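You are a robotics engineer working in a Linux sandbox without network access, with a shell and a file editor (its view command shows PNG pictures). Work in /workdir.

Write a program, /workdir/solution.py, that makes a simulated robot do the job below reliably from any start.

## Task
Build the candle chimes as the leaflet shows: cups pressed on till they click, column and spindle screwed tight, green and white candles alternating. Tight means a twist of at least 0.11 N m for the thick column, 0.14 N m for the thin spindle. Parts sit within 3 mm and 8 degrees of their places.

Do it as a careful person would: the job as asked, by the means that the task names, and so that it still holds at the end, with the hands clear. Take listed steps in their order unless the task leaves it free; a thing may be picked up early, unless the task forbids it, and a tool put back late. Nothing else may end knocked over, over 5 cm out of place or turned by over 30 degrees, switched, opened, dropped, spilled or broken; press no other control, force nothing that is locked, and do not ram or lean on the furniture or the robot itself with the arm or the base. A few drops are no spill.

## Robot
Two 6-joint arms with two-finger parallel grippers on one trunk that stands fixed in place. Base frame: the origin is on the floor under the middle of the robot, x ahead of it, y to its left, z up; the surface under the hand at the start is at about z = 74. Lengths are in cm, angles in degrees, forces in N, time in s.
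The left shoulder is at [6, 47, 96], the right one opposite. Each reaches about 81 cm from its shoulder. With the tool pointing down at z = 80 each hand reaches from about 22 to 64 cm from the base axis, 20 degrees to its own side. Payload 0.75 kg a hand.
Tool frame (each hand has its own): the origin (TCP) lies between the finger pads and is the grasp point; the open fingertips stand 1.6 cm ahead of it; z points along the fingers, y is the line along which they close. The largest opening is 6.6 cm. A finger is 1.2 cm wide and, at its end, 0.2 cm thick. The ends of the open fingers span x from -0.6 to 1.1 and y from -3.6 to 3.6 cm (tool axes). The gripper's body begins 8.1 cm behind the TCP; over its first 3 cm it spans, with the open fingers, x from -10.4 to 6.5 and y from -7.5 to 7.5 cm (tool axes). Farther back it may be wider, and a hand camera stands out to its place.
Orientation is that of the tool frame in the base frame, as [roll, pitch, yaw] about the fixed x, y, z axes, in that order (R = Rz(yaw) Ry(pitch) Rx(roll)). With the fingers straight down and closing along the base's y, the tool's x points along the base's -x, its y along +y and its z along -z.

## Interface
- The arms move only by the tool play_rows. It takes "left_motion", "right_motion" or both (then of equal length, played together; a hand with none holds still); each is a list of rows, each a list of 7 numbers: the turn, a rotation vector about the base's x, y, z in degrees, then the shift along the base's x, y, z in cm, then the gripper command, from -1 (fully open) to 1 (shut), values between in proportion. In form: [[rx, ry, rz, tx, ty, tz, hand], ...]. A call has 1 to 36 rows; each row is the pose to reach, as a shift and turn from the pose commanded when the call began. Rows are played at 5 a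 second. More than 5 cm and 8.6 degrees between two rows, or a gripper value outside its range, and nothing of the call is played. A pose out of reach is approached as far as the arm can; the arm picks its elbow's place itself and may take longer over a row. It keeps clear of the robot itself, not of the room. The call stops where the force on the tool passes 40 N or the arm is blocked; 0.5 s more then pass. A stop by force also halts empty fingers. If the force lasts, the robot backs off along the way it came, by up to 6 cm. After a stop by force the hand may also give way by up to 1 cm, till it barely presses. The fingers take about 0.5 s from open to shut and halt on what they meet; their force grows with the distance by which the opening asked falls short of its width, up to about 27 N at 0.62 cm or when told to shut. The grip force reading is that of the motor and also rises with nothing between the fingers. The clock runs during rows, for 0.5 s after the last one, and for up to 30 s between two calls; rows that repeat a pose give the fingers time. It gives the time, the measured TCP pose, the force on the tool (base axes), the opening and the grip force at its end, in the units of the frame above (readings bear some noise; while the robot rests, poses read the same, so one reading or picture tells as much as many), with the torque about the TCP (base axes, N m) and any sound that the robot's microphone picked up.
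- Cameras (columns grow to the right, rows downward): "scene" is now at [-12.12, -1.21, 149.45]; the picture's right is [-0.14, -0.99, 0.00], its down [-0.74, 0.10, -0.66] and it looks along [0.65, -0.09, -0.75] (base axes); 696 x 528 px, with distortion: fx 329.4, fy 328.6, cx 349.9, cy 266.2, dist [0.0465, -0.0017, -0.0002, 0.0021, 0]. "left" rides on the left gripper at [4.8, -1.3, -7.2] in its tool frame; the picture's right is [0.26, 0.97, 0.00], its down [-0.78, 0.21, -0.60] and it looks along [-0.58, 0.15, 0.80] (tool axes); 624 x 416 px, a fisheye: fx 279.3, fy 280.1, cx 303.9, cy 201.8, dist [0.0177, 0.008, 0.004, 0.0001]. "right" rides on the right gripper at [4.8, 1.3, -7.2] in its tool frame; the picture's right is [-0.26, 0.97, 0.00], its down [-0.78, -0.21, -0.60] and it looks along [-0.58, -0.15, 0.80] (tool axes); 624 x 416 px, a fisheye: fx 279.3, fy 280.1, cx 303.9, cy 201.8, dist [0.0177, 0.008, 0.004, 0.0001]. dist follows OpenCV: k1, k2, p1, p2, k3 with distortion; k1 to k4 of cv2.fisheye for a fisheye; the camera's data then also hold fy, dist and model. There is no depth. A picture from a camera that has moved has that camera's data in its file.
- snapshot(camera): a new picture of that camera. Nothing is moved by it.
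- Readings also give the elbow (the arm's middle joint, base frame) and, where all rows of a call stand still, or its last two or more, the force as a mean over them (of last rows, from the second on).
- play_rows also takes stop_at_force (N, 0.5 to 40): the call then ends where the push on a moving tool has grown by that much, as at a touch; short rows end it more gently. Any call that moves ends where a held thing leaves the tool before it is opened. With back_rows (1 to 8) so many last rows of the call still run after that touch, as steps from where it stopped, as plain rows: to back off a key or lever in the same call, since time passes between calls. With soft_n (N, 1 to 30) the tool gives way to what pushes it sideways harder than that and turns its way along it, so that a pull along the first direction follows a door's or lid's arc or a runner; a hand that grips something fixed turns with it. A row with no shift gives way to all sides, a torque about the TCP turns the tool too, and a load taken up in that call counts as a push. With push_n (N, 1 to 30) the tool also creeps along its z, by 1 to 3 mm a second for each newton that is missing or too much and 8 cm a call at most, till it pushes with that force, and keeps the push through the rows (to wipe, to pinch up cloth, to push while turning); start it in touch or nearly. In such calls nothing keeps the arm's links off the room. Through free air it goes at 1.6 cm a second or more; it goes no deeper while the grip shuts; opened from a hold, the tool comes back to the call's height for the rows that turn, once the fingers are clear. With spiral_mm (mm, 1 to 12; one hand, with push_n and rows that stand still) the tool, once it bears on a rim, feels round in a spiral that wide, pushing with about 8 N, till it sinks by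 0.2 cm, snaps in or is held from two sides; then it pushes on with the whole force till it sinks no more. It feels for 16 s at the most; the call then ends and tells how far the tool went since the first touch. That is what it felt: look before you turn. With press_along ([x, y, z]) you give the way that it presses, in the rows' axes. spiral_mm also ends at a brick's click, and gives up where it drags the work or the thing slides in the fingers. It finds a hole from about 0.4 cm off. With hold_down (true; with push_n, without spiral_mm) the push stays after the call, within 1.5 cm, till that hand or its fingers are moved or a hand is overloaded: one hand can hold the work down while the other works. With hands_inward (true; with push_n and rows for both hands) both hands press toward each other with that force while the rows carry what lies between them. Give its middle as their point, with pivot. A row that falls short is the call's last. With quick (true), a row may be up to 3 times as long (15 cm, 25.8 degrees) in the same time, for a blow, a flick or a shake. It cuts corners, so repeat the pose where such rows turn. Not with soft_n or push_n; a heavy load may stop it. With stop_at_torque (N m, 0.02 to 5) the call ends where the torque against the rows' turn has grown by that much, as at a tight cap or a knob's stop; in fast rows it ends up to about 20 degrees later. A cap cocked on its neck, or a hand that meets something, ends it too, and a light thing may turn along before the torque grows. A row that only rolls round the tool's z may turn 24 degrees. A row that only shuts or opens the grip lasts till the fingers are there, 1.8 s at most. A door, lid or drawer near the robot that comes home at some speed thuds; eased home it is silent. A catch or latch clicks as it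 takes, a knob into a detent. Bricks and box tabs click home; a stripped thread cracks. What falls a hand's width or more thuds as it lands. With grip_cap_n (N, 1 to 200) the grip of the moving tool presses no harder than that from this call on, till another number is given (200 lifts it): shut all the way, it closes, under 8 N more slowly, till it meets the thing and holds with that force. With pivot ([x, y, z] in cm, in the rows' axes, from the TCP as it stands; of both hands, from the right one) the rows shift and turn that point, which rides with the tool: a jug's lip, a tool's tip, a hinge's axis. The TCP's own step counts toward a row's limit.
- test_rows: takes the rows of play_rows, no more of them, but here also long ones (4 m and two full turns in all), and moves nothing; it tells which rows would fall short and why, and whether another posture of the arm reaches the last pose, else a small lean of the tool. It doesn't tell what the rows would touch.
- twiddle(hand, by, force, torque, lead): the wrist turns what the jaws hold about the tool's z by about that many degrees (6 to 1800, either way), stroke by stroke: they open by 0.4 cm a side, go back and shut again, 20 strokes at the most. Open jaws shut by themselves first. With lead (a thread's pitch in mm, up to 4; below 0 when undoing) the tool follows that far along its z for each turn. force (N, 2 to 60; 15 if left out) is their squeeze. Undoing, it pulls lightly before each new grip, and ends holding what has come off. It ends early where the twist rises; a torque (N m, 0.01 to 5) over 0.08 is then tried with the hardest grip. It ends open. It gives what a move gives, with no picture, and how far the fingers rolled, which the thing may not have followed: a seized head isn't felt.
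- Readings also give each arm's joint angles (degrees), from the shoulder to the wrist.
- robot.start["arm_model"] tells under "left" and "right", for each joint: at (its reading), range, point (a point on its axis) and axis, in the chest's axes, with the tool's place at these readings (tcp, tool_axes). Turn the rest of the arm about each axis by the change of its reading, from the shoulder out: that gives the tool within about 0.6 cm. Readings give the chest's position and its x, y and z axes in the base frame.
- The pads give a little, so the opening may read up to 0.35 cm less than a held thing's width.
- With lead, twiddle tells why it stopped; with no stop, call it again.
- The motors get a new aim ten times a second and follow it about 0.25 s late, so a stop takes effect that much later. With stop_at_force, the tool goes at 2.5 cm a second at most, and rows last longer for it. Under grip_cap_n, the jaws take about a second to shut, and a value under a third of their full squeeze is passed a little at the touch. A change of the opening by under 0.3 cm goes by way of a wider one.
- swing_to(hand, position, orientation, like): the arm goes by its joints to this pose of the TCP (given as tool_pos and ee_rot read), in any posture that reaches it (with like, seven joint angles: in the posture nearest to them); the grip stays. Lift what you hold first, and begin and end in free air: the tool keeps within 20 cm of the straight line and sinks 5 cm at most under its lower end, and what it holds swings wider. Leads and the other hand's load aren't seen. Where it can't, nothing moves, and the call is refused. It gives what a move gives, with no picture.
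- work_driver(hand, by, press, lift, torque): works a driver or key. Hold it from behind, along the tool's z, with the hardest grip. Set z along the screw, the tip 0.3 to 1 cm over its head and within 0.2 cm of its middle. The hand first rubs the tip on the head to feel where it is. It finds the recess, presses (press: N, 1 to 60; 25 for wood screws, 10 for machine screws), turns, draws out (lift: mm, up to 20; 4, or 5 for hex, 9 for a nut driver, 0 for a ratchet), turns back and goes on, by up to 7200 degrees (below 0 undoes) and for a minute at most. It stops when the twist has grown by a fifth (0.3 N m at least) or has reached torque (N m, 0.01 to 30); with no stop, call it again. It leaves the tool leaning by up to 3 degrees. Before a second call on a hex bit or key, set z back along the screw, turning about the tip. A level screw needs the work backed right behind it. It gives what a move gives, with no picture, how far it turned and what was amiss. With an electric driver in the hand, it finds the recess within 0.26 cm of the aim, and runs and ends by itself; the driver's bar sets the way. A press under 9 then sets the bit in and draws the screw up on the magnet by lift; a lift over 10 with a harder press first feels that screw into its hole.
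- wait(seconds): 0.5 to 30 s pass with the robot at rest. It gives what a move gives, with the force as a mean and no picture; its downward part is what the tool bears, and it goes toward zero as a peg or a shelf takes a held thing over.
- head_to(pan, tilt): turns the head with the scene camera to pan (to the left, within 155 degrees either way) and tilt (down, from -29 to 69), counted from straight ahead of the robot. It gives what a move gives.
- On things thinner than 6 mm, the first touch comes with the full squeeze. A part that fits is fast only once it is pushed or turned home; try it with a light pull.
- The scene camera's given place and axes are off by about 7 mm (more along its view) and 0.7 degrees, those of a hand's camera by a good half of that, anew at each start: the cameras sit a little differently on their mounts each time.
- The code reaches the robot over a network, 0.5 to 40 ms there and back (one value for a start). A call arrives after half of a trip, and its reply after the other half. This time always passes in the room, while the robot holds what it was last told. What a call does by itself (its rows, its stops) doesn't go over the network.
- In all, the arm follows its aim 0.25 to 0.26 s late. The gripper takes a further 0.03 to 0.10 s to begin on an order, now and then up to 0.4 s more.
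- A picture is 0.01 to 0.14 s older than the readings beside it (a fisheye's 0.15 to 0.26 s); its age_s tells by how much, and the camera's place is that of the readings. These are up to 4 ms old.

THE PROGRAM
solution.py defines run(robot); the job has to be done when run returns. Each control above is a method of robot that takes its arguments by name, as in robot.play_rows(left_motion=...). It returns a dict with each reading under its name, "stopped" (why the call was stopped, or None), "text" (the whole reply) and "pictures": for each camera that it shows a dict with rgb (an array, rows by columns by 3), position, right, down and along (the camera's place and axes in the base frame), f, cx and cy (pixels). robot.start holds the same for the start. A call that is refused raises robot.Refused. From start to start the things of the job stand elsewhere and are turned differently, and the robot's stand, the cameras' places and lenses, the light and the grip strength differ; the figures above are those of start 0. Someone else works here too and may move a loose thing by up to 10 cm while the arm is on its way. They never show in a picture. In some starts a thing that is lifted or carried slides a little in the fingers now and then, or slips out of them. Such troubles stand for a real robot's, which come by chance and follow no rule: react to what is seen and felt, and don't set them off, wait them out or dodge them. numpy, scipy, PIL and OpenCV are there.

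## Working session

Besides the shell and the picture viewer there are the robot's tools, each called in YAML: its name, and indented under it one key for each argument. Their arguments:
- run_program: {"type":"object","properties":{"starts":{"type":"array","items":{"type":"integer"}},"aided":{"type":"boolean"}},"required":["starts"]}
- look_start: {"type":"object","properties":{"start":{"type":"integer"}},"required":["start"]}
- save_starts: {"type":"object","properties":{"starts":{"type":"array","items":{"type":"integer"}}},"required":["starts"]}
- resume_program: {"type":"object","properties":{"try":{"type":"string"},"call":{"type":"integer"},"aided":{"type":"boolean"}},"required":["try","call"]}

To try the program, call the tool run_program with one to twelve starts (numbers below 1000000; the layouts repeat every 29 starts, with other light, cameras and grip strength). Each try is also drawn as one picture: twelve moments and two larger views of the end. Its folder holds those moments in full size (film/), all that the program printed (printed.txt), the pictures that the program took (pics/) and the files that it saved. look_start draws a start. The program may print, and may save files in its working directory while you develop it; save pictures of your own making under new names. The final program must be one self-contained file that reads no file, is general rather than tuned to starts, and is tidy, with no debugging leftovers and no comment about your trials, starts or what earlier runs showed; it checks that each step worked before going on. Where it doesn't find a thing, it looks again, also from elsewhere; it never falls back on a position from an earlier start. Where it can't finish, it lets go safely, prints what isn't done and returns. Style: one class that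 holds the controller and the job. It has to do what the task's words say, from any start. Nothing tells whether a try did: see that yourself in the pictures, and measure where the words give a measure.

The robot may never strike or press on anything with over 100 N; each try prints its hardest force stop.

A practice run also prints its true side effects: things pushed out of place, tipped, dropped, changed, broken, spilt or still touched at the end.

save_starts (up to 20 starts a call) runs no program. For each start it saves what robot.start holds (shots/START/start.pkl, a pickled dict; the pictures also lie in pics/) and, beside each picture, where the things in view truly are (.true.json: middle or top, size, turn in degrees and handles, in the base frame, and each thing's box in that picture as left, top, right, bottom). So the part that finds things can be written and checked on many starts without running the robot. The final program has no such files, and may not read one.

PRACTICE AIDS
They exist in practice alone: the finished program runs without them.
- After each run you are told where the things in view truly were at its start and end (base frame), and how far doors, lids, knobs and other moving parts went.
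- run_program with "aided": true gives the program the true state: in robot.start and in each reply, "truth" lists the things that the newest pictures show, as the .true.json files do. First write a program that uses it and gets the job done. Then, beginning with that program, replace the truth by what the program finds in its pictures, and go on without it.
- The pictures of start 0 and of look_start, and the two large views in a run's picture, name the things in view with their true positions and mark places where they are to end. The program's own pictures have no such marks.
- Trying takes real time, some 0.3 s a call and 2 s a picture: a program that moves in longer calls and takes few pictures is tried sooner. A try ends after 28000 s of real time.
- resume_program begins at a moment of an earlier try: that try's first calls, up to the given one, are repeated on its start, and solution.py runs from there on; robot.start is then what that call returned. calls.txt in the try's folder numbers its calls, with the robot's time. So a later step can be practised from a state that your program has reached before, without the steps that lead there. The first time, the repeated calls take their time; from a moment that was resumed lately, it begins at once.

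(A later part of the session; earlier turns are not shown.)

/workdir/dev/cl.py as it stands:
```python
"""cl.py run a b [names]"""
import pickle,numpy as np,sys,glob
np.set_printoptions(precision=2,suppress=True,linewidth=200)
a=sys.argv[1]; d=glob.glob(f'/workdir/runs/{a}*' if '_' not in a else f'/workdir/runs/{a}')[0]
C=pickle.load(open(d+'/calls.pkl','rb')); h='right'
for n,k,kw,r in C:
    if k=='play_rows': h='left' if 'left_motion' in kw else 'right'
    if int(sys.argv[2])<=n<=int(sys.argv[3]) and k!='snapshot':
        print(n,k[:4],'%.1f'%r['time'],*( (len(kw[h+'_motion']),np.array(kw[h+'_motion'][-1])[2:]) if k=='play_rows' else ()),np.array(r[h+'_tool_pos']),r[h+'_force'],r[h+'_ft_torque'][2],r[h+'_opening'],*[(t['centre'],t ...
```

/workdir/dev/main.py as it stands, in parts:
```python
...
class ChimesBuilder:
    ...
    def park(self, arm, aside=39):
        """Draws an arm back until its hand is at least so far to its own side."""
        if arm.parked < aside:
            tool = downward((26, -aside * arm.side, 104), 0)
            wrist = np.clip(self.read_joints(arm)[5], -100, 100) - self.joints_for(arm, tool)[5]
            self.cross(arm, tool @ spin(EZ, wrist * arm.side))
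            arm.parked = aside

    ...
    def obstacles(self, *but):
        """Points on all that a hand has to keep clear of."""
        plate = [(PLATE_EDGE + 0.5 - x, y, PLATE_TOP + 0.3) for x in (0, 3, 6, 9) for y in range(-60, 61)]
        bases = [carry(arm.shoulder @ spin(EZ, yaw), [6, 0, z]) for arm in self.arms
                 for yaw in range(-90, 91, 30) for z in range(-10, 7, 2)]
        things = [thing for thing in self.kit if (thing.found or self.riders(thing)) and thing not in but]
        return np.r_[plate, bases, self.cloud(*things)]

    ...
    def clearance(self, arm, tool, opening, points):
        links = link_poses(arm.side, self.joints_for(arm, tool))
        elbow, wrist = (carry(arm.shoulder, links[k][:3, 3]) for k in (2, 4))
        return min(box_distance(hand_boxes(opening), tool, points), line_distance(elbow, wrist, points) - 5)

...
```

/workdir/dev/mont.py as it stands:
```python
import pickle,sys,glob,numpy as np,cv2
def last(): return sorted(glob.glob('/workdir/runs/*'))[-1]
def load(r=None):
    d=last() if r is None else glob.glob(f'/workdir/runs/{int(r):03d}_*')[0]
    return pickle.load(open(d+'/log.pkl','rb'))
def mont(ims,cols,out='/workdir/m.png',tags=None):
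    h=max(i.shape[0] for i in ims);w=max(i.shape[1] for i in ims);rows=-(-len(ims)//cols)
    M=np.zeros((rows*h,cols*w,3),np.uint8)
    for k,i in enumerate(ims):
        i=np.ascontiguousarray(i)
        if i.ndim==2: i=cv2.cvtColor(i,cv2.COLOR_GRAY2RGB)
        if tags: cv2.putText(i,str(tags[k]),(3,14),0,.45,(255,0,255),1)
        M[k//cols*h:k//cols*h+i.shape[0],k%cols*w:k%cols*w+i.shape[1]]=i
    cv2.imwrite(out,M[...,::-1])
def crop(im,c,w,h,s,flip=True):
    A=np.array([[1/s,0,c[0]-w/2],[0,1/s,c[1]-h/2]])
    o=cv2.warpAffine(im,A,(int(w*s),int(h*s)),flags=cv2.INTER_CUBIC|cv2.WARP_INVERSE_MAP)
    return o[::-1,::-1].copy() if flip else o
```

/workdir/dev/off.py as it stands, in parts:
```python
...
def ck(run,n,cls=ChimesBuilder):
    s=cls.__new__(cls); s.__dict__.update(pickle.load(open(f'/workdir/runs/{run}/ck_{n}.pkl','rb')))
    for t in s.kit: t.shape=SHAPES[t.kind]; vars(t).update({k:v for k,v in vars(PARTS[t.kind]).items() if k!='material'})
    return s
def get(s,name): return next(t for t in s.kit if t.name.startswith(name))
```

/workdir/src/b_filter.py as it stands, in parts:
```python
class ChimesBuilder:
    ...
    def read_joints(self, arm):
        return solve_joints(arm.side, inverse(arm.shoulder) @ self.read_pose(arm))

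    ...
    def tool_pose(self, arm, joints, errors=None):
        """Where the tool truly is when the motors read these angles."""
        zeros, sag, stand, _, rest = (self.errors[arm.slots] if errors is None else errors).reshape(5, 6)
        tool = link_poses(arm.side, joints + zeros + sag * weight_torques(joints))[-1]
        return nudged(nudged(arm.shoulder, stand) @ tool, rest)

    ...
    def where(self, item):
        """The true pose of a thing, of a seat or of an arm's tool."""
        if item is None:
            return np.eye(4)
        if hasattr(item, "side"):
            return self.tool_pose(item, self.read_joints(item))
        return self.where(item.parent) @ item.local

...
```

```bash
cd /workdir; cat src/e_find.py; cat dev/run.py dev/drop.py dev/lg.sh dev/ed.py
```

```text
    # ---- Finding things ----

    def lose(self, thing):
        self.attach(thing, None, self.where(thing), np.zeros(6))
        thing.found, thing.sure, thing.tight, thing.seat = False, False, False, None

    def attitudes(self, thing, step):
        """The yaws and rolls that a loose thing may have; once the work is under way it may lie."""
        may_lie = self.surveyed and thing.entry and thing.parent is None
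        return [(yaw, roll) for roll in (stable_rolls(thing.shape) if may_lie else [0])
                for yaw in range(0, 360 if roll % 180 else max(thing.period, 1), step)]

    def sight(self, view):
        """Looks for the missing things in those parts of a picture that nothing known explains."""
        def cover(solid, place):
            return 1 - cv2.dilate(silhouette(view, solid, place), np.ones((3, 3)))

        sorts = {(thing.kind, thing.material): thing for thing in self.kit
                 if not thing.found and (self.surveyed or thing.kind not in ("candle", "striker"))}
        if not sorts:
            return
        seen = ((MAP_POINTS[..., :2] > self.table[0] - [10 * (self.table[0, 0] < 25), 0])
                & (MAP_POINTS[..., :2] < self.table[1])).all(2) * cover(SHAPES["plate"], np.eye(4))
        for solid, place in self.screens(view):
            seen = seen * cover(solid, place)
        maps = table_maps(view, seen)
        seen = maps["seen"]
        hits = [(0, place, sort) for sort, thing in sorts.items() for place in sightings(
            view, thing.shape, maps[thing.material], seen, self.attitudes(thing, 12))]
        while True:
            wanted = {(thing.kind, thing.material): thing for thing in self.kit if not thing.found}
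            hits = [(*overlap(view, SHAPES[sort[0]], place, maps[sort[1]], seen, 3), sort)
                    for _, place, sort in hits if sort in wanted]
            hits = [(match, place, sort) for match, place, sort in hits if match > 0.5 and not any(
                kind == sort[0] and np.linalg.norm(carry(place, SHAPES[kind].middle) - spot) < 2
                for kind, spot in self.mirages)]
            if not hits:
                return
            match, place, sort = max(hits, key=lambda hit: hit[0])
            if match < 0.6:
                return
            self.note(view, wanted[sort], place)
            seen = seen * cover(SHAPES[sort[0]], place)
            if wanted[sort].holds and not self.surveyed:
                self.stock(view, wanted[sort], maps["green"])
                for thing in self.things:
                    seen = seen * cover(thing.shape, self.where(thing))

    def note(self, view, thing, place):
        """Enters a newly sighted thing, whose place is as uncertain as the camera's."""
        def seen_at(errors):
            camera = self.camera_pose(view, errors)
            ray = camera[:3, :3] @ carry(inverse(view.pose), middle)
            return pose(camera[:3, 3] + ray * (middle[2] - camera[2, 3]) / ray[2])

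        if self.riders(thing):
            change = turn_of(thing.local @ inverse(place))[2]
            place = place @ spin(EZ, thing.period * round(change / thing.period) if thing.period else change)
        middle, propped = carry(place, thing.shape.middle), thing.kind == "bar" or lean(place) > 1
        self.attach(thing, None, raised(place, 0.5 * (thing.kind == "bar")),
                    [8 * propped, 8 * propped, 6 * (propped or thing.period > 0), 0.5, 0.5, 0.01 + 0.5 * propped])
        self.tie(thing, self.sensitivity(seen_at, view.slots, middle))
        thing.found, thing.sighted = True, middle

    def stock(self, view, holder, green):
        """Expects a part in each socket of a holder, the green ones where the picture is greenest."""
        kind, offsets = holder.holds
        places = [self.where(holder) @ pose((x, 0, 0.5)) for x in offsets]
        places.sort(key=lambda place: -(green * silhouette(view, SHAPES[kind], place)).sum())
        parts = sorted((thing for thing in self.kit if thing.kind == kind), key=lambda thing: thing.material)
        for thing, place in zip(parts, places):
            self.attach(thing, holder, place, [1, 1, 6 * (thing.period > 0), 0.1, 0.1, 0.04])
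            thing.found, thing.sighted = True, self.middle(thing)

    def examine(self, view, thing):
        """Tries all attitudes that a thing may have and keeps the one that explains most edges."""
        now = self.where(thing)
        if thing.parent in self.arms:
            pinch = self.where(thing.parent) @ pose(PINCH)
            places = [pinch @ spin(EY, turn) @ inverse(pinch) @ now for turn in range(-80, 81, 20)]
        elif thing.parent or self.riders(thing):
            places = [now @ spin(EZ, turn - thing.period / 2) for turn in range(0, thing.period, 9)]
        else:
            height = max(0, lowest_point(thing.shape, now) - TABLE) * (thing.kind == "bar")
            places = [raised(resting(thing.shape, self.middle(thing), *attitude), height)
                      for attitude in self.attitudes(thing, 10)]
        if len(places) < 2:
            return
        solid, others = self.with_riders(view, thing)
        fits = [(self.match(view, thing, solid, place, others, 1), place) for place in [now, *places]]
        fits = [(fit, place) for fit, place in fits if fit and fit.good]
        most = max((fit.weight for fit, _ in fits), default=0)
        merits = [(fit.score - 0.3) * fit.weight / most - 0.003 * fit.surprise
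                  - np.linalg.norm(turn_of(place @ inverse(now))) / fit.edges.share / (
                      2500 if thing.sure or thing.parent else 9000) for fit, place in fits]
        if max(merits, default=0) > 0:
            thing.local = inverse(self.where(thing.parent)) @ fits[np.argmax(merits)][1]

    def observe(self, arm, reach=24, target=None):
        """Looks with a hand's camera and brings what is near up to date; names what it has seen."""
        def distance(thing):
            return np.linalg.norm(self.middle(thing) - view.pose[:3, 3])

        def rank(thing):
            doubt = 1 + 2 * (thing is not self.foot) + 2 * (thing.turned or not thing.sure)
            return doubt * distance(thing) / thing.shape.radius

        view = self.look(arm)
        view.seen = [thing for thing in sorted(self.things, key=rank)
                     if distance(thing) < reach + thing.shape.radius and self.check(
                         view, thing, thing is target or distance(thing) < 26 + 2 * thing.shape.radius)]
        if not self.surveyed:
            self.sight(view)
        return view

    def check(self, view, thing, close):
        """Tells whether a view shows a thing where it should be; a plain view settles any doubt."""
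        edges = outline(view, thing.shape, self.where(thing), self.screens(view, thing))
        enough = 0.25 if thing.seat else 0.6
        plain = close and edges is not None and edges.share > enough
        if not edges or not (thing.sure or plain or thing is self.foot):
            return False
        if thing.turned or not thing.sure:
            self.examine(view, thing)
        fit = self.track(view, thing)
        if not fit or not fit.good:
            if plain and thing.seat and thing.parent.period:
                self.loosen(thing.parent, [0, 0, 1.5, 0, 0, 0])
            elif plain and not thing.seat and thing.parent not in self.arms:
                thing.sure = False
            return False
        plain = plain and fit.edges.share > enough / 2 and lowest_point(thing.shape, fit.pose) > TABLE - 0.8
        if plain and thing.kind == "candle":
            plain = fit.score > 0.44
            if plain and not thing.seat:
                thing.material = wax_colour(view, fit) or thing.material
        thing.sure = thing.sure or plain
        thing.turned = thing.turned and fit.edges.share < 0.25
        return True

    def viewpoint(self, arm, point, turns=(0, -60, 60, -120, 120)):
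        """What it costs an arm to see a point well with its camera, and the pose for that."""
        offset, points, options = point - arm.shoulder[:3, 3], self.obstacles(), []
        for back, height, turn in itertools.product((6, 12, 20, 30), (88, 93, 99), turns):
            yaw = heading(offset) + turn
            tool = downward((*(point - back * spin(EZ, yaw)[:3, 0])[:2], height), yaw, 15 * (back > 10))
            if self.clearance(arm, tool, FULL_OPENING, points) > 2.5 and tool[0, 3] < 56 and tool[1, 3] > -54:
                distance = np.linalg.norm(carry(tool, arm.mount[:3, 3]) - point)
                cost = self.strain(arm, tool) + distance / 8 + (distance > 28) + abs(turn) / 200
                options.append((cost + 0.3 * (arm.parked > 0), arm, tool))
        return min(options, key=lambda option: option[0], default=(np.inf, arm, None))

    def visit(self, point, turns=(0, -60, 60, -120, 120), target=None):
        """Looks at a point with the free hand that gets the best view of it."""
        cost, arm, tool = min((self.viewpoint(arm, point, turns) for arm in self.arms if not self.load(arm)),
                              key=lambda way: way[0])
        if cost == np.inf:
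            return None
        arm.opening = FULL_OPENING
        self.travel(arm, tool)
        return self.observe(arm, 38, target)

    def search_views(self, thing):
        """Views in which to look for a thing: where it was, from the head, then all over the table."""
        if self.surveyed:
            yield self.visit(self.middle(thing))
        for arm in self.arms:
            self.park(arm, 49)
        yield self.look()
        for x, turns in ((24, (-120, 120)), (44, (-60, 60)), (62, (0,))):
            for y in (0, 20, 40, -20, -40, -58):
                yield self.visit(np.array([x, y, TABLE]), turns)

    def suppose(self, thing):
        """A part that was lost over a free seat or socket is first looked for in there."""
        sockets = [self.new_seat(holder.holds[0], holder, (x, 0, 0.5))
                   for holder in self.things if holder.holds for x in holder.holds[1]]
        for seat in self.seats + sockets:
            local = self.offset(thing, seat)
            taken = any(np.linalg.norm(self.offset(item, seat)[:3, 3]) < 1
                        for item in self.things if item.kind == seat.kind)
            if self.suits(thing, seat) and np.linalg.norm(local[:2, 3]) < 1.5 and not taken:
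                self.attach(thing, seat.parent, self.where(seat) @ spin(EZ, heading(local[:2, 0])),
                            [2, 2, 8 * (thing.period > 0), 0.1, 0.1, 0.3])
                thing.found, thing.sighted = True, np.zeros(3)
                thing.seat = None if seat.parent.holds or thing.kind == "cup" else seat

    def find(self, thing):
        """Looks for a thing, from more and more places, until a hand has seen it closely."""
        views, self.mirages = filter(None, self.search_views(thing)), []
        if self.surveyed and not thing.found:
            self.suppose(thing)
        while not thing.sure:
            if thing.found:
                for turns in ((0, -60, 60, -120, 120), (-35, 35, -95, 95)):
                    if not thing.sure:
                        self.visit(self.middle(thing), turns, thing)
                if not thing.sure:
                    self.mirages.append((thing.kind, thing.sighted))
                    self.lose(thing)
            else:
                view = next(views, None)
                if view is None:
                    raise LookupError(f"{thing.name} is nowhere to be seen")
                self.sight(view)

    def find_all(self):
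        """Makes sure of everything, beginning near the hand that is out."""
        while doubtful := [thing for thing in self.kit if not thing.sure and thing.kind != "rest"]:
            hand = self.where(min(self.arms, key=lambda arm: arm.parked))[:3, 3]
            self.find(min(doubtful, key=lambda thing: (
                (thing not in self.things) * (1 + thing.found), np.linalg.norm(self.middle(thing) - hand))))

    def survey(self):
        """Finds everything on the table and calibrates the arms on it."""
        for arm in self.arms:
            self.park(arm, 49)
        view = self.look()
        self.table = table_top(table_maps(view, 1)["bare"])
        self.sight(view)
        if not self.foot.found:
            self.find(self.foot)
        for arm in sorted(self.arms, key=lambda arm: arm.side * self.middle(self.foot)[1]):
            for turns in ((0,), (30, 60), (-30, -60)):
                cost, _, tool = self.viewpoint(arm, self.middle(self.foot), turns)
                if cost < np.inf:
                    self.travel(arm, tool)
                    view = self.observe(arm, 40)
            self.track_fingers(view)
        self.find_all()
        self.surveyed = True
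        return True
from harness import *
import traceback
class R(Dev):
    def note_(s,*a):
        log(s.robot.n,'##',*a,'t=%.0f'%s.reading['time'])
    def persist(s,step,*a):
        s.__dict__.setdefault('done',0); k=s.k; s.k+=1
        if k<s.done: return
        try: super().persist(step,*a)
        except (IndexError,KeyError): print(traceback.format_exc()); raise
        s.done+=1; tag=s.seats[-1].kind if step.__name__=='fill_seats' else step.__name__; s.ckpt(tag)
        s.brief.append('%d:%s'%(s.robot.n,tag))
        if s.k==s.stop: raise KeyboardInterrupt
    def mount(s,*a,**k):
        s.km+=1
        if s.km>len(s.seats): return super().mount(*a,**k)
        s.persist(s.fill_seats); return s.occupant(s.seats[s.km-1])
    def sight(s,v):
        t0=time.process_time(); b=[t.name for t in s.kit if t.found]; super().sight(v); new=[t for t in s.kit if t.found and t.name not in b]
        if new or time.process_time()-t0>.2: s.note_('sight %.0fs'%(time.process_time()-t0),' '.join('%s%s%.0f'%(t.kind,s.middle(t)[:2].round(),lean(s.where(t))) for t in new))
    def lose(s,t): s.note_('lose',s.cmp(t)); super().lose(t)
    def unseat(s,t): say('unseat',t.name); s.note_('unseat',s.cmp(t)); super().unseat(t)
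    def take(s,arm,t,g):
        s.ckpt('take'); s.note_('take',arm.name,t.name,'tilt',g.tilt,'w',g.width,s.joints_for(arm,s.where(t)@g.pose)); super().take(arm,t,g); s.note_('taken',s.reading[arm.name+'_opening'],twist_between(inverse(g.pose),t.local)); s.g=g
    def pick(s,arm,t,g):
        super().pick(arm,t,g); s.note_('picked',s.reading[arm.name+'_opening'],twist_between(inverse(g.pose),t.local))
    def lower(s,arm,t,seat):
        s.note_('lower',t.name,'on',seat.parent.name if seat.parent else seat.local[:2,3]); r=super().lower(arm,t,seat); s.note_('lowered',r,s.offset(t,seat)[:3,3],'F',s.reading[arm.name+'_force'],s.read_joints(arm)); return r
    def misfit(s,arm,t,seat,a):
        r=super().misfit(arm,t,seat,a); log(s.robot.n,'  misfit',np.array(r),'lean %.0f'%lean(t.local),s.reading[arm.name+'_force']); return r
    def leave(s,arm,t,seat):
        r=super().leave(arm,t,seat); s.note_('left',s.offset(t,seat)[:3,3],s.cmp(t)); return r
    def yaws(s):
        T={t['name']:t['yaw'] for t in s.robot.truth or []}; return [T.get(x) for x in('chimes foot','thick column','bell bar','thin spindle')]
    def let_go(s,arm,t,*a):
        super().let_go(arm,t,*a)
        if t.tight: s.note_('released',s.yaws())
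    def tighten(s,arm):
        r=super().tighten(arm); s.note_('tighten %.2f'%r); s.tw.append(round(float(r),2)); return r
    def roll(s,arm,a,**k):
        r=super().roll(arm,a,**k)
        if k or not arm.opening: s.note_('roll',*k.values(),r,'q6 %.0f'%s.read_joints(arm)[5],'tw %.2f'%s.twist(arm),s.reading[arm.name+'_opening'],s.yaws())
        return r
    def settle(s,arm,goal,*a,**k):
        n=s.robot.n; super().settle(arm,goal,*a,**k); log(s.robot.n,'  settle',s.robot.n-n,twist_between(s.where(arm),goal))
def say(*a):
    log(CUR[0].robot.n,'##','SAY',*a); CUR.append(0)
    if len(CUR)<7 or not a[0].startswith('Try'): print(CUR[0].robot.n,*[x.replace('Trying again: ','')[:70] for x in a])
main.print=say; CUR=[]
def go(robot,ck=None,stop=None,limit=2000,cls=R):
    cv2.setNumThreads(1); s=cls(robot,ck); s.robot.limit=limit; CUR.append(s); s.k=s.km=0; s.stop=stop; s.brief=[]; s.tw=[]; s.robot.loud=False
    try: s.work()
    except KeyboardInterrupt: pass
    except Exception: print(s.robot.n,''.join(traceback.format_exc().splitlines(True)[-7:]))
    finally: print(' '.join(s.brief[-2:]),s.tw,'cpu %.0f'%time.process_time()); s.finish()
from run import *
import run
class Drop(R):
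    kinds=('spindle','candle','striker','bell','bar','wheel')
    def pick(s,arm,t,g):
        d=s.__dict__.setdefault('dropped',[])
        if t.kind in s.kinds and t.kind not in d:
            rng=np.random.default_rng(s.robot.n); s.take(arm,t,g); d.append(t.kind); s.rise(arm,4.5 if t.parent else 3)
            a=rng.uniform(0,360); w=spin(EZ,a)[:3,0]
            s.line(arm,nudged(s.where(arm),np.r_[w*(10 if t.kind in('bar','wheel') else 35 if t.kind=='bell' else 22),0,0,0]))
            s.grip(arm,g.width+2); s.rise(arm,3); s.grip(arm,0); print('NODROP'); s.grip(arm,6); s.rise(arm,5); s.grip(arm,0)
        super().pick(arm,t,g)
def go(robot,ck=None,**k): run.go(robot,ck,limit=3500,cls=Drop,**k)
# lg.sh run from to [pattern]
awk -v a=$2 -v b=$3 '$1+0>=a && $1+0<=b' /workdir/runs/$1*/log.txt | grep -E "${4:-##|>>}" | sed -E 's/ +/ /g; s/\[ /[/g' | cut -c1-${5:-190}
import re,sys
def sub(f,a,b):
    p='/workdir/src/'+f; s=open(p).read()
    assert s.count(a)==1,(f,s.count(a),a[:60]); open(p,'w').write(s.replace(a,b))
def fn(f,name,new):
    """replace a method/function by name"""
    p='/workdir/src/'+f; s=open(p).read()
    m=re.search(r'^( *)(@\w+\n *)?def '+name+r'\(.*?(?=^\1(?:def |@|# ----)|^\S|\Z)',s[:],re.S|re.M)
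    i=re.search(r'^( *)(@\w+\n *)?def '+name+r'\(',s,re.M); ind=i.group(1)
    rest=s[i.end():]; e=re.search(r'\n\n+(?='+ind+r'(def |@|# ----)|\S)',rest)
    end=i.end()+(e.start() if e else len(rest.rstrip('\n')))
    open(p,'w').write(s[:i.start()]+new.strip('\n')+s[end:])
```

```bash
cd /workdir; cat src/b_filter.py; sed -n 1,110p src/a_head.py; cat dev/harness.py
```

```text
class ChimesBuilder:
    """The robot's picture of the table, the control of its arms, and the steps of the leaflet."""

    def __init__(self, robot):
        self.robot = robot
        self.reading = robot.start
        self.errors = np.zeros(0)
        self.covariance = np.zeros((0, 0))
        self.head_slots = self.new_slots([0.6] * 3 + [0.7] * 3)
        self.arms = [self.new_arm("left", -1), self.new_arm("right", 1)]
        self.kit = [self.new_thing(kind, k) for kind in PARTS for k in range(PARTS[kind].count)]
        self.foot = self.kit[0]
        self.seats = []
        self.clicks = 0
        self.mirages = []
        self.surveyed = False
        self.table = None
        self.work_place = None

    # ---- The filter: errors of arms and cameras, poses of things ----

    def new_slots(self, deviations):
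        first = len(self.errors)
        slots = np.arange(first, first + len(deviations))
        self.errors = np.pad(self.errors, (0, len(slots)))
        self.covariance = np.pad(self.covariance, (0, len(slots)))
        self.covariance[slots, slots] = np.square(deviations)
        return slots

    def forget(self, slots, deviations):
        self.covariance[slots, :] = self.covariance[:, slots] = 0
        self.covariance[slots, slots] = np.square(deviations)

    def new_arm(self, name, side):
        shoulder = np.add(self.reading["chest position"], self.reading["arm_model"][name]["point"][1])
        arm = SimpleNamespace(name=name, side=side, shoulder=pose(shoulder), aim=None,
                              in_step=False, opening=FULL_OPENING, parked=0, trail=np.zeros((2, 6)))
        # Errors of the joints' zeros, their sag under load, the arm's stand, the camera's mount,
        # and a remainder at the tool that fades as the arm moves on.
        arm.deviations = np.r_[1.5, 0.7, 1.0, 3.0, 3.0, 3.0, 0, 0.04, 0.08, 0, 0.3, 0,
                               [0.4] * 3, [0.5] * 3, [0.3] * 3, [0.35] * 3, [0.15] * 3, [0.06] * 3]
        arm.slots = self.new_slots(arm.deviations)
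        arm.mount = pose((4.81, 1.27 * side, -7.22))
        picture = self.robot.start["pictures"][name]
        arm.mount[:3, :3] = (inverse(self.read_pose(arm)) @ self.given_pose(picture))[:3, :3]
        return arm

    def new_thing(self, kind, number):
        """A thing is found once it has been sighted, and sure once a hand has seen it closely."""
        thing = SimpleNamespace(name=f"{kind} {number + 1}", kind=kind, **vars(PARTS[kind]),
                                shape=SHAPES[kind], slots=self.new_slots(np.zeros(6)), parent=None,
                                local=np.eye(4), found=False, sure=False, turned=False, seat=None,
                                tight=False, relays=0, misses=0)
        if kind == "candle":
            thing.material = ("green", "white")[number % 2]
        return thing

    @staticmethod
    def lineage(thing):
        """A thing and all the things that it rides on."""
        while hasattr(thing, "kind"):
            yield thing
            thing = thing.parent

    def riders(self, item):
        return [thing for thing in self.kit if thing.parent is item]

    @property
    def things(self):
        """The things whose places are known."""
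        return [thing for thing in self.kit if all(item.found for item in self.lineage(thing))]

    def attach(self, thing, parent, place, deviations):
        """From now on the thing rides on this arm or thing (None: the table) at this pose."""
        thing.parent, thing.local = parent, inverse(self.where(parent)) @ place
        self.forget(thing.slots, deviations)

    def tie(self, thing, link):
        """A thing's pose was derived from other estimates and shares their errors."""
        self.covariance[thing.slots, :] += link @ self.covariance
        self.covariance[:, thing.slots] += self.covariance @ link.T

    def loosen(self, thing, deviations):
        """Makes a thing's pose less certain; a held thing turns about the fingertips."""
        ways = lever(thing.local[:3, 3] - PINCH) if thing.parent in self.arms else np.eye(6)
        self.covariance[np.ix_(thing.slots, thing.slots)] += ways * np.square(deviations) @ ways.T

    def read_pose(self, arm):
        roll, pitch, yaw = self.reading[arm.name + "_ee_rot"]
        return pose(self.reading[arm.name + "_tool_pos"], EZ * yaw) @ spin(EY, pitch) @ spin(EX, roll)

    def opening(self, arm):
        return self.reading[arm.name + "_opening"]

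    def read_joints(self, arm):
        return solve_joints(arm.side, inverse(arm.shoulder) @ self.read_pose(arm))

    @staticmethod
    def given_pose(picture):
        axes = np.array([picture["right"], picture["down"], picture["along"]], float).T
        return pose(picture["position"], turn_of(axes))

    def tool_pose(self, arm, joints, errors=None):
        """Where the tool truly is when the motors read these angles."""
        zeros, sag, stand, _, rest = (self.errors[arm.slots] if errors is None else errors).reshape(5, 6)
        tool = link_poses(arm.side, joints + zeros + sag * weight_torques(joints))[-1]
        return nudged(nudged(arm.shoulder, stand) @ tool, rest)

    def joints_for(self, arm, tool):
        """What the motors read when the tool truly is at this pose."""
        zeros, sag, stand, _, rest = self.errors[arm.slots].reshape(5, 6)
        joints = solve_joints(arm.side, inverse(nudged(arm.shoulder, stand)) @ nudged(tool, -rest))
        return joints - zeros - sag * weight_torques(joints - zeros)

    def where(self, item):
        """The true pose of a thing, of a seat or of an arm's tool."""
        if item is None:
            return np.eye(4)
        if hasattr(item, "side"):
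            return self.tool_pose(item, self.read_joints(item))
        return self.where(item.parent) @ item.local

    def middle(self, thing):
        return carry(self.where(thing), thing.shape.middle)

    def is_lying(self, thing):
        return lean(self.where(thing)) > 30

    def cloud(self, *things):
        return np.concatenate([np.zeros((0, 3))]
                              + [carry(self.where(thing), thing.shape.cloud) for thing in things])

    def camera_pose(self, view, errors):
        if view.arm is None:
            return nudged(view.given, errors)
        return self.tool_pose(view.arm, view.joints, errors) @ nudged(view.arm.mount, errors[18:24])

    def sensitivity(self, function, slots, point):
        """How the twist about a point that rides on function(errors) follows each slot."""
        result = np.zeros((6, len(self.errors)))
        now = function(self.errors[slots])
        for slot, step in zip(slots, 0.02 * np.eye(len(slots))):
            change = function(self.errors[slots] + step) @ inverse(now)
            result[:, slot] = np.r_[turn_of(change), carry(change, point) - point] / 0.02
        return result

    def dependence(self, item, point):
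        """How the twist about a point that rides on a thing or tool follows each slot."""
        if item is None:
            return np.zeros((6, len(self.errors)))
        if hasattr(item, "side"):
            joints = self.read_joints(item)
            return self.sensitivity(lambda e: self.tool_pose(item, joints, e), item.slots, point)
        base = self.where(item.parent)
        own = self.sensitivity(lambda e: base @ nudged(item.local, e), item.slots, point)
        return own + self.dependence(item.parent, point)

    def look(self, arm=None):
        """A new picture from an arm's camera, or from the head's."""
        name = arm.name if arm else "scene"
        return self.view_of(self.robot.snapshot(camera=name)["pictures"][name], arm)

    def view_of(self, picture, arm):
        view = SimpleNamespace(
            arm=arm, rgb=picture["rgb"], given=self.given_pose(picture), slopes={},
            focal=np.array([picture["f"], picture["fy"]]), fisheye=picture["model"] == "fisheye",
            centre=np.array([picture["cx"], picture["cy"]]), dist=np.array(picture["dist"], float),
            slots=arm.slots if arm else self.head_slots, joints=arm and self.read_joints(arm))
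        view.pose = self.camera_pose(view, self.errors[view.slots])
        return view

    def fingers(self, arm, margin=0.0):
        result = []
        for kind, side in (("finger", 0.5), ("thumb", -0.5)):
            solid = SimpleNamespace(**vars(SHAPES[kind]))
            solid.slices = solid.slices + np.float32([0, 0, 0, margin])
            solid.crease = np.zeros_like(solid.crease)
            result.append((solid, self.where(arm) @ pose(EY * side * self.opening(arm))))
        return result

    def screens(self, view, *but):
        """Everything that may hide something in a view."""
        solids = [(thing.shape, self.where(thing)) for thing in self.things if thing not in but]
        return solids + (self.fingers(view.arm, 0.11) if view.arm else [])

    def with_riders(self, view, thing):
        """A thing's shape together with the parts on it that show how it is turned, and what hides it."""
        riders = [item for item in self.riders(thing) if item.seat and thing.period]
        solids = [placed(item.shape, item.local) for item in riders]
        solid = shape(placed(thing.shape, np.eye(4)), *solids) if riders else thing.shape
        return solid, self.screens(view, thing, *riders)

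    def match(self, view, item, solid, place, others, tries=3):
        """Fits a shape that rides on a thing or tool, within what the filter holds possible."""
        point = place[:3, 3]
        link = self.dependence(item, point) - self.sensitivity(
            lambda e: self.camera_pose(view, e), view.slots, point)
        middle = carry(place, solid.middle)
        sight = middle - view.pose[:3, 3]
        noise = np.diag([0.25 ** 2] * 3 + [0.01 ** 2 + 0.001 ** 2 * sight @ sight] * 3)
        noise[3:, 3:] += np.outer(sight, sight) * (sight @ sight) * (0.001 / solid.radius) ** 2
        noise = lever(point - middle) @ noise @ lever(point - middle).T
        roughness = 25 if getattr(item, "material", "") == "wood" else 1
        spread = link @ self.covariance @ link.T + roughness * noise
        fit = fit_shape(view, solid, place, spread, others, tries)
        if fit:
            fit.link, fit.spread = link, spread
            far_fetched = fit.moved > 3 and fit.edges.share < 0.3
            fit.good = fit.score > 0.35 + 0.17 * far_fetched and fit.surprise < 30
            if fit.good and solid is SHAPES["candle"]:
                fit.good = wax_colour(view, fit) is not None
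        return fit

    def learn(self, view, fit):
        """Corrects all estimates by a fit, if it is a good one."""
        if fit and fit.good:
            gain = self.covariance @ fit.link.T @ np.linalg.inv(np.eye(6) + fit.information @ fit.spread)
            self.errors += gain @ fit.pull
            self.covariance -= gain @ fit.information @ fit.link @ self.covariance
            self.covariance = (self.covariance + self.covariance.T) / 2
            for thing in self.kit:
                thing.local = nudged(thing.local, self.errors[thing.slots])
                self.errors[thing.slots] = 0
            view.pose = self.camera_pose(view, self.errors[view.slots])
        return fit

    def track(self, view, thing):
        """Fits a thing where it should be, and a held one also where it may have slid to."""
        solid, others = self.with_riders(view, thing)
        arguments = view, thing, solid, self.where(thing), others
        fit = self.match(*arguments)
        if fit and thing.parent in self.arms:
            firm = self.covariance.copy()
            self.unsettle(thing, 0.5)
            slid = self.match(*arguments)
            if slid and slid.good and (slid.score > fit.score + 0.06 or not fit.good):
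                fit = slid
            else:
                self.covariance = firm
        return self.learn(view, fit)

    def track_fingers(self, view):
        for k in (0, 1):
            pair = self.fingers(view.arm)
            self.learn(view, self.match(view, view.arm, *pair[k], [pair[1 - k]]))
"""Builds the candle chimes with two arms.

Every part has a shape model that is fitted to the edges in the pictures. One Kalman filter holds
the poses of the parts together with the errors of the arms and cameras, so each look also
calibrates the robot. Lengths are in cm and angles in degrees; a pose is a 4 x 4 matrix.
"""
import itertools
from types import SimpleNamespace

import cv2
import numpy as np

TABLE = 74.0
EX, EY, EZ = np.eye(3)

# The arms.
UPPER_ARM, FOREARM, HAND = np.array([5.95, 0.0, 30.0]), 30.0, 19.975
JOINT_LOW = np.array([-120.0, -60.0, 26.0, -100.0, 12.0, -168.0])
JOINT_HIGH = np.array([120.0, 68.0, 160.0, 100.0, 121.0, 168.0])
FULL_OPENING, PINCH, WRIST_FRICTION = 6.6, np.array([0.3, 0.0, 1.2]), 0.06
# Sections of a finger in tool axes: z, least and greatest x, least and greatest y from its pad.
FINGER = np.array([[-8.1, -1.7, 2.0, 0.7, 2.5], [-6.2, -1.7, 1.95, 0.7, 2.53],
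                   [-5.4, -1.65, 2.77, 0.62, 2.51], [-4.75, -1.6, 2.68, 0.57, 2.51],
                   [-4.0, -1.55, 1.95, 0.51, 2.44], [-0.85, -0.92, 1.32, 0.22, 1.08],
                   [1.48, -0.16, 0.83, 0.0, 0.12]])
# Opposite corners of boxes round the rail, camera, motor, bracket and wrist, in tool axes.
BODY = np.array([[[-1.9, -7.5, -10.4], [1.9, 7.5, -7.4]], [[2.0, -2.6, -9.6], [6.5, 2.6, -7.0]],
                 [[-3.8, -2.3, -14.0], [2.8, 2.3, -9.0]], [[-10.6, -2.4, -13.8], [-3.8, 2.4, -9.8]],
                 [[-4.0, -4.0, -24.0], [4.0, 4.0, -13.3]]])
PLATE_EDGE, PLATE_TOP = 18.3, 83.3

# The chimes.
FOOT_RADIUS, PEG_RADIUS, PIN_RADIUS, EYELET_RADIUS = 8.0, 5.22, 4.5, 6.83
BAR_LEAD, TIGHT = 3, 0.24
ALL_ROUND = range(0, 360, 15)


def handle(height, width, yaws=ALL_ROUND, offset=0.0, penalty=0.0):
    """A place for the fingertips on a part: how high, how far along its x, and from which sides."""
    return SimpleNamespace(**locals())


def part(material, count=1, period=0, handles=(), entry=0.0, push=0.2, tilt=55, torque=0.0, holds=()):
    """A kind of thing.

    It looks the same after a turn by period (0: it is round). It meets its seat entry cm above
    home, is aimed push cm below it with the hand tilted by tilt at most, and is screwed on with
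    torque. A holder has sockets for another kind at the places along its x that holds lists.
    """
    return SimpleNamespace(**locals())


PARTS = {
    "foot": part("brass", period=90, handles=[handle(1.45, 0.53)]),
    "cup": part("brass", 4, handles=[handle(1.5, 2.0)], entry=0.8, push=0.9, tilt=20),
    "column": part("brass", entry=0.8, push=0.0, tilt=0, torque=0.11, handles=[
        handle(2.8, 2.05), handle(6.3, 0.55, penalty=6.0)]),
    "bar": part("brass", period=180, entry=1.4, handles=[
        handle(0.05, 1.77, (0, 180)), *[handle(0.05, 1.77, (0, 180), x, 1.0) for x in (-2, 2)],
        *[handle(0.7, 0.53, ALL_ROUND, x, 5.0) for x in (-PIN_RADIUS, PIN_RADIUS)]]),
    "spindle": part("brass", entry=0.8, push=0.0, tilt=0, torque=0.14, handles=[
        handle(0.55, 2.05), handle(6.6, 0.48, penalty=4.0)]),
    "bell": part("steel", 2, handles=[handle(0.2, 3.25)], entry=1.2),
    "candle": part("wax", 4, handles=[handle(4.6, 1.08)], entry=1.5, push=0.1),
    "wheel": part("brass", period=180, handles=[handle(1.8, 1.7)], entry=2.2),
    "striker": part("striker", 2, period=180, entry=6.15, push=0.0, handles=[
        handle(7.1, 0.46, (0, 180)), handle(7.0, 2.4, (90, 270), penalty=9.0)]),
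    "rack": part("wood", period=180, holds=("candle", (-7.5, -2.5, 2.5, 7.5))),
    "block": part("wood", period=180, holds=("striker", (-3.05, 3.05))),
    "rest": part("wood", period=180),
}


def unit(v):
    return v / np.maximum(np.linalg.norm(v, axis=-1, keepdims=True), 1e-9)


def pose(shift=(0, 0, 0), turn=(0, 0, 0)):
    """The pose with this origin and this rotation vector."""
    matrix = np.eye(4)
    matrix[:3, :3] = cv2.Rodrigues(np.radians(np.asarray(turn, float)))[0]
    matrix[:3, 3] = shift
    return matrix


def spin(axis, angle):
    return pose(turn=axis * angle)


def turn_of(matrix):
    return np.degrees(cv2.Rodrigues(matrix[:3, :3].copy())[0].ravel())


def inverse(matrix):
    result = np.eye(4)
    result[:3, :3] = matrix[:3, :3].T
    result[:3, 3] = -matrix[:3, 3] @ matrix[:3, :3]
    return result


def carry(matrix, points):
    return points @ matrix[:3, :3].T + matrix[:3, 3]


def nudged(matrix, twist):
    """Turns a pose about its own origin by twist[:3] and shifts it by twist[3:]."""
    result = pose(turn=twist[:3]) @ matrix
    result[:3, 3] = matrix[:3, 3] + twist[3:]
    return result

import sys,pickle,time,os,copy
sys.path.insert(0,'/workdir/dev')
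import main
from main import *
np.set_printoptions(precision=2,suppress=True,linewidth=200)
KIND={'chimes foot':'foot','candle cup':'cup','bell':'bell','thick column':'column','thin spindle':'spindle','green chime candle':'candle','white chime candle':'candle','clover striker':'striker','fan wheel':'wheel','bell bar':'bar'}
LOG=None
def log(*a):
    global LOG
    if LOG is None: LOG=open('log.txt','w')
    print(*a,file=LOG,flush=True)
class Spy:
    def __init__(s,r): s.r=r; s.start=r.start; s.Refused=r.Refused; s.n=0; s.truth=r.start.get('truth'); s.calls=[]; s.loud=True; s.limit=1e9
    def __getattr__(s,k):
        def f(**kw):
            r=getattr(s.r,k)(**kw); s.n+=1; s.truth=r.get('truth')
            s.calls.append((s.n,k,kw,{a:b for a,b in r.items() if a not in('pictures',)}))
            if r.get('time',0)>s.limit or os.path.exists('/workdir/STOP'): print('LIMIT'); raise KeyboardInterrupt
            e=[l for l in r['text'].split('\n') if not l.startswith(('time','left_','right_','chest','head','left joints','right joints','truth','taken'))]
            if e:
                log(s.n,'  >>',e)
                if s.loud: print(s.n,'  >>',e)
            return r
        return f
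class Dev(ChimesBuilder):
    def __init__(s,robot,ckpt=None):
        spy=Spy(robot); s.cur=None; os.makedirs('ov',exist_ok=True)
        if ckpt:
            d=pickle.load(open(ckpt,'rb')); spy.n=d.pop('n'); s.__dict__.update(d); s.robot=spy
            for t in s.kit: t.shape=SHAPES[t.kind]; vars(t).update({k:v for k,v in vars(PARTS[t.kind]).items() if k!='material'})
        else: super().__init__(spy)
    def state(s):
        d={k:v for k,v in s.__dict__.items() if k not in('robot','cur')}; d['n']=s.robot.n
        sh=[t.shape for t in s.kit]
        for t in s.kit: t.shape=None
        b=pickle.dumps(d)
        for t,x in zip(s.kit,sh): t.shape=x
        return b
    def ckpt(s,tag=''):
        open(f'ck_{s.robot.n}.pkl','wb').write(s.state()); log('CKPT',s.robot.n,tag,s.reading['time'])
    def flush(s):
        if s.cur is not None: cv2.imwrite(f'ov/{s.cur.n:04d}.jpg',s.cur.ov[::-1,::-1,::-1] if s.cur.arm else s.cur.ov[...,::-1],[1,92])
        s.cur=None
    def view_of(s,picture,arm):
        s.flush(); v=super().view_of(picture,arm); v.n=s.robot.n; v.ov=cv2.resize(v.rgb,None,fx=2,fy=2,interpolation=cv2.INTER_CUBIC); s.cur=v
        cov=s.covariance; s.covariance=np.float32(cov)
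        pickle.dump((s.state(),dict(picture,rgb=cv2.imencode('.png',picture['rgb'])[1]),arm and arm.name,s.robot.truth),open(f'ov/{v.n:04d}.pkl','wb')); s.covariance=cov
        return v
    def true(s,thing):
        m=carry(s.where(thing),thing.shape.middle)
        c=[t for t in (s.robot.truth or []) if KIND.get(t['name'])==thing.kind]
        return min(c,key=lambda t:np.linalg.norm(m-t['centre']),default=None)
    def cmp(s,thing):
        W=s.where(thing); m=carry(W,thing.shape.middle); t=s.true(thing)
        return f"{thing.name} est {m} yaw {heading(W[:2,0]):.1f} lean {lean(W):.1f}"+(f" | true {t['centre']} {t['yaw']} {t['tilt']}" if t else '')
    def match(s,view,item,solid,place,*a,**k):
        f=super().match(view,item,solid,place,*a,**k)
        if f: f.item=item
        return f
    def learn(s,view,f):
        super().learn(view,f)
        if f:
            item=f.item
            for u in project(view,carry(s.where(item) if hasattr(item,'kind') and f.good else f.pose,f.edges.points)): cv2.circle(view.ov,(int(u[0]*2+1),int(u[1]*2+1)),1,(0,0,255) if f.good else (255,0,0),-1)
            log(view.n,'  fit','ok ' if f.good else 'BAD','sc %.2f sur %.1f vis %.2f d %.0f'%(f.score,f.surprise,f.edges.share,np.linalg.norm(f.pose[:3,3]-view.pose[:3,3])),f.twist,s.cmp(item) if hasattr(item,'kind') else 'finger')
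        return f
    def finish(s):
        s.flush(); pickle.dump(s.robot.calls,open('calls.pkl','wb'))
```

```bash
cd /workdir; sed -i "s/'truth','taken'))\]/'truth','taken','stops so far'))]/" dev/harness.py; grep -n "stops so far" dev/harness.py | head -2; sh dev/lg.sh 039_start36 420 440 '##|>>|misfit' | grep -v "stops so far: ., the hardest at 40 N'\]"; python3 dev/cl.py 039_start36 430 437 | cut -c1-260
```

```text
19:            e=[l for l in r['text'].split('\n') if not l.startswith(('time','left_','right_','chest','head','left joints','right joints','truth','taken','stops so far'))]
420 ## taken 3.19 [0.31 0.01 -0.15 0.05 -0.15 0.03] t=707
422 ## picked 3.19 [0.12 -0.2 -0.15 0.04 0.04 -0.04] t=709
422 ## lower bell 1 on bar 1 t=709
425 misfit [0.06 2.87] lean 180 [12.4, 29.3, -0.6]
427 misfit [0.09 1.72] lean 180 [12.5, 30.6, -0.7]
429 misfit [0.04 0.12] lean 180 [9.1, 20.1, 9.6]
431 misfit [0.06 0.13] lean 179 [9.9, 23.0, 4.7]
431 ## lowered True [0.02 -0.05 0.13] F [9.9, 23.0, 4.7] [64.99 57.79 37.91 0.86 82.7 158.29] t=725
435 ## left [0. -0.02 0.08] bell 1 est [30.74 6.24 83.53] yaw 100.3 lean 0.8 | true [30.9, 6.5, 83.6] -141.0 0 t=729
435 ## take left candle 2 tilt 20 w 1.08 [29.14 52.05 57.5 7.35 52.44 -30.8 ] t=729
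436 >> ['stops so far: 1, the hardest at 40 N', 'stopped in row 8 (right hand): the force on the tool passed its limit at 40 N (the readings are from after the stop); the commanded pose is n
436 ## SAY Trying again: the right arm was stopped on its way.
438 ## take left candle 2 tilt 20 w 1.08 [29.14 52.05 57.5 7.35 52.44 -30.8 ] t=735
430 play 725.4 5 [0.28 0.05 0.33 1.19 1.  ] [30.66  6.56 84.  ] [9.9, 23.0, 4.7] -0.07 3.19 
432 play 726.7 1 [-0.23  0.05  0.04  0.13  1.  ] [30.67  6.56 84.01] [-1.7, -2.4, -1.8] -0.03 3.19 
433 play 727.6 2 [-0.06  0.04  0.03  0.09 -0.45] [30.66  6.57 84.01] [-1.9, -4.7, -1.8] -0.03 4.81 
434 play 729.4 6 [-0.   -0.11 -0.13  2.75 -0.45] [30.67  6.7  87.51] [-11.0, -23.1, -3.6] 0.02 4.81 
436 play 732.6 36 [ 13.7   -1.81 -42.27  17.56  -0.45] [29.03  3.15 89.16] [-3.1, -7.7, -3.8] 0.13 4.87 
437 play 733.5 2 [ 0.    0.    0.    0.   -0.45] [29.15  3.33 89.07] [9.4, 18.0, 3.6] 0.22 4.87 
```

```bash
cd /workdir; export OMP_NUM_THREADS=1; cat dev/off.py; cat > dev/t16.py <<'E'
from off import *
s=ck('039_start36',435)
arm=s.arms[1]
print(s.read_joints(arm), arm.aim, s.where(arm)[:3,3])
def follow(arm,path,**k):
    P=s.obstacles()
    for j in path[:24]:
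        T=s.tool_pose(arm,j); print(j.round(),T[:3,3], '%.1f'%s.clearance(arm,T,4.87,P))
    return True
s.follow=follow
s.park(arm)
print(s.cmp(get(s,'spindle 1')))
E
python3 dev/t16.py
```

```text
"""offline: load per-picture state"""
import sys,pickle,glob; sys.path.insert(0,'/workdir/dev')
from main import *
from mont import mont,crop
np.set_printoptions(precision=2,suppress=True,linewidth=200)
def load(path,cls=ChimesBuilder):
    st,pic,arm,truth=pickle.load(open(path,'rb'))
    s=cls.__new__(cls); s.__dict__.update(pickle.loads(st)); s.covariance=np.float64(s.covariance)
    for t in s.kit: t.shape=SHAPES[t.kind]; vars(t).update({k:v for k,v in vars(PARTS[t.kind]).items() if k!='material'})
    pic['rgb']=cv2.imdecode(pic['rgb'],1); a=next((a for a in s.arms if a.name==arm),None)
    return s,s.view_of(pic,a),truth
def ck(run,n,cls=ChimesBuilder):
    s=cls.__new__(cls); s.__dict__.update(pickle.load(open(f'/workdir/runs/{run}/ck_{n}.pkl','rb')))
    for t in s.kit: t.shape=SHAPES[t.kind]; vars(t).update({k:v for k,v in vars(PARTS[t.kind]).items() if k!='material'})
    return s
def get(s,name): return next(t for t in s.kit if t.name.startswith(name))
[ 65.01  57.38  32.01   0.93  88.83 158.2 ] [ 65.07  56.69  30.91   0.86  89.48 158.47] [30.68  6.04 87.4 ]
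[ 65.  59.  23.   1.  96. 158.] [30.68  6.04 90.4 ] 3.0
[ 65.  62.  23.   1. 105. 158.] [29.28  3.07 87.79] 0.0
[ 65.  59.  23.   1. 107. 158.] [29.03  2.52 90.52] 0.0
[ 65.  57.  23.   1. 110. 158.] [28.73  1.89 93.14] 0.8
[ 65.  54.  23.   1. 112. 158.] [28.4   1.17 95.63] 3.2
[ 64.  53.  24.   1. 112. 158.] [28.83  0.77 96.06] 3.6
[ 64.  52.  26.   1. 112. 157.] [29.27  0.34 96.51] 4.0
[ 63.  51.  27.   1. 111. 156.] [29.73 -0.14 96.98] 4.0
[ 62.  49.  29.   1. 111. 155.] [30.21 -0.68 97.48] 4.0
[ 62.  48.  31.   1. 110. 154.] [30.72 -1.31 98.04] 4.0
[ 61.  46.  33.   1. 110. 152.] [31.27 -2.04 98.64] 4.0
[ 60.  44.  35.   1. 109. 151.] [31.85 -2.88 99.3 ] 4.0
[ 59.  42.  38.   1. 108. 149.] [ 32.45  -3.86 100.01] 4.0
[ 57.  39.  41.   1. 108. 148.] [ 33.06  -4.99 100.77] 4.0
[ 56.  37.  44.   1. 107. 146.] [ 33.65  -6.27 101.56] 4.0
[ 54.  34.  47.   1. 106. 144.] [ 34.21  -7.71 102.37] 4.0
[ 53.  31.  51.   1. 105. 142.] [ 34.72  -9.31 103.18] 4.0
[ 51.  28.  55.   1. 104. 139.] [ 35.13 -11.05 103.96] 4.0
[ 49.  24.  59.   1. 103. 137.] [ 35.44 -12.92 104.71] 4.0
[ 47.  21.  63.   1. 101. 134.] [ 35.62 -14.88 105.39] 4.0
[ 46.  17.  67.   1. 100. 132.] [ 35.65 -16.92 105.99] 4.0
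[ 44.  13.  71.   1.  99. 129.] [ 35.54 -18.99 106.48] 4.0
[ 42.  10.  76.   1.  98. 127.] [ 35.28 -21.05 106.87] 4.0
[ 40.   6.  80.   1.  97. 124.] [ 34.89 -23.07 107.13] 4.0Traceback (most recent call last):
  File "/workdir/dev/t16.py", line 12, in <module>
    print(s.cmp(get(s,'spindle 1')))
          ^^^^^
AttributeError: 'ChimesBuilder' object has no attribute 'cmp'
```

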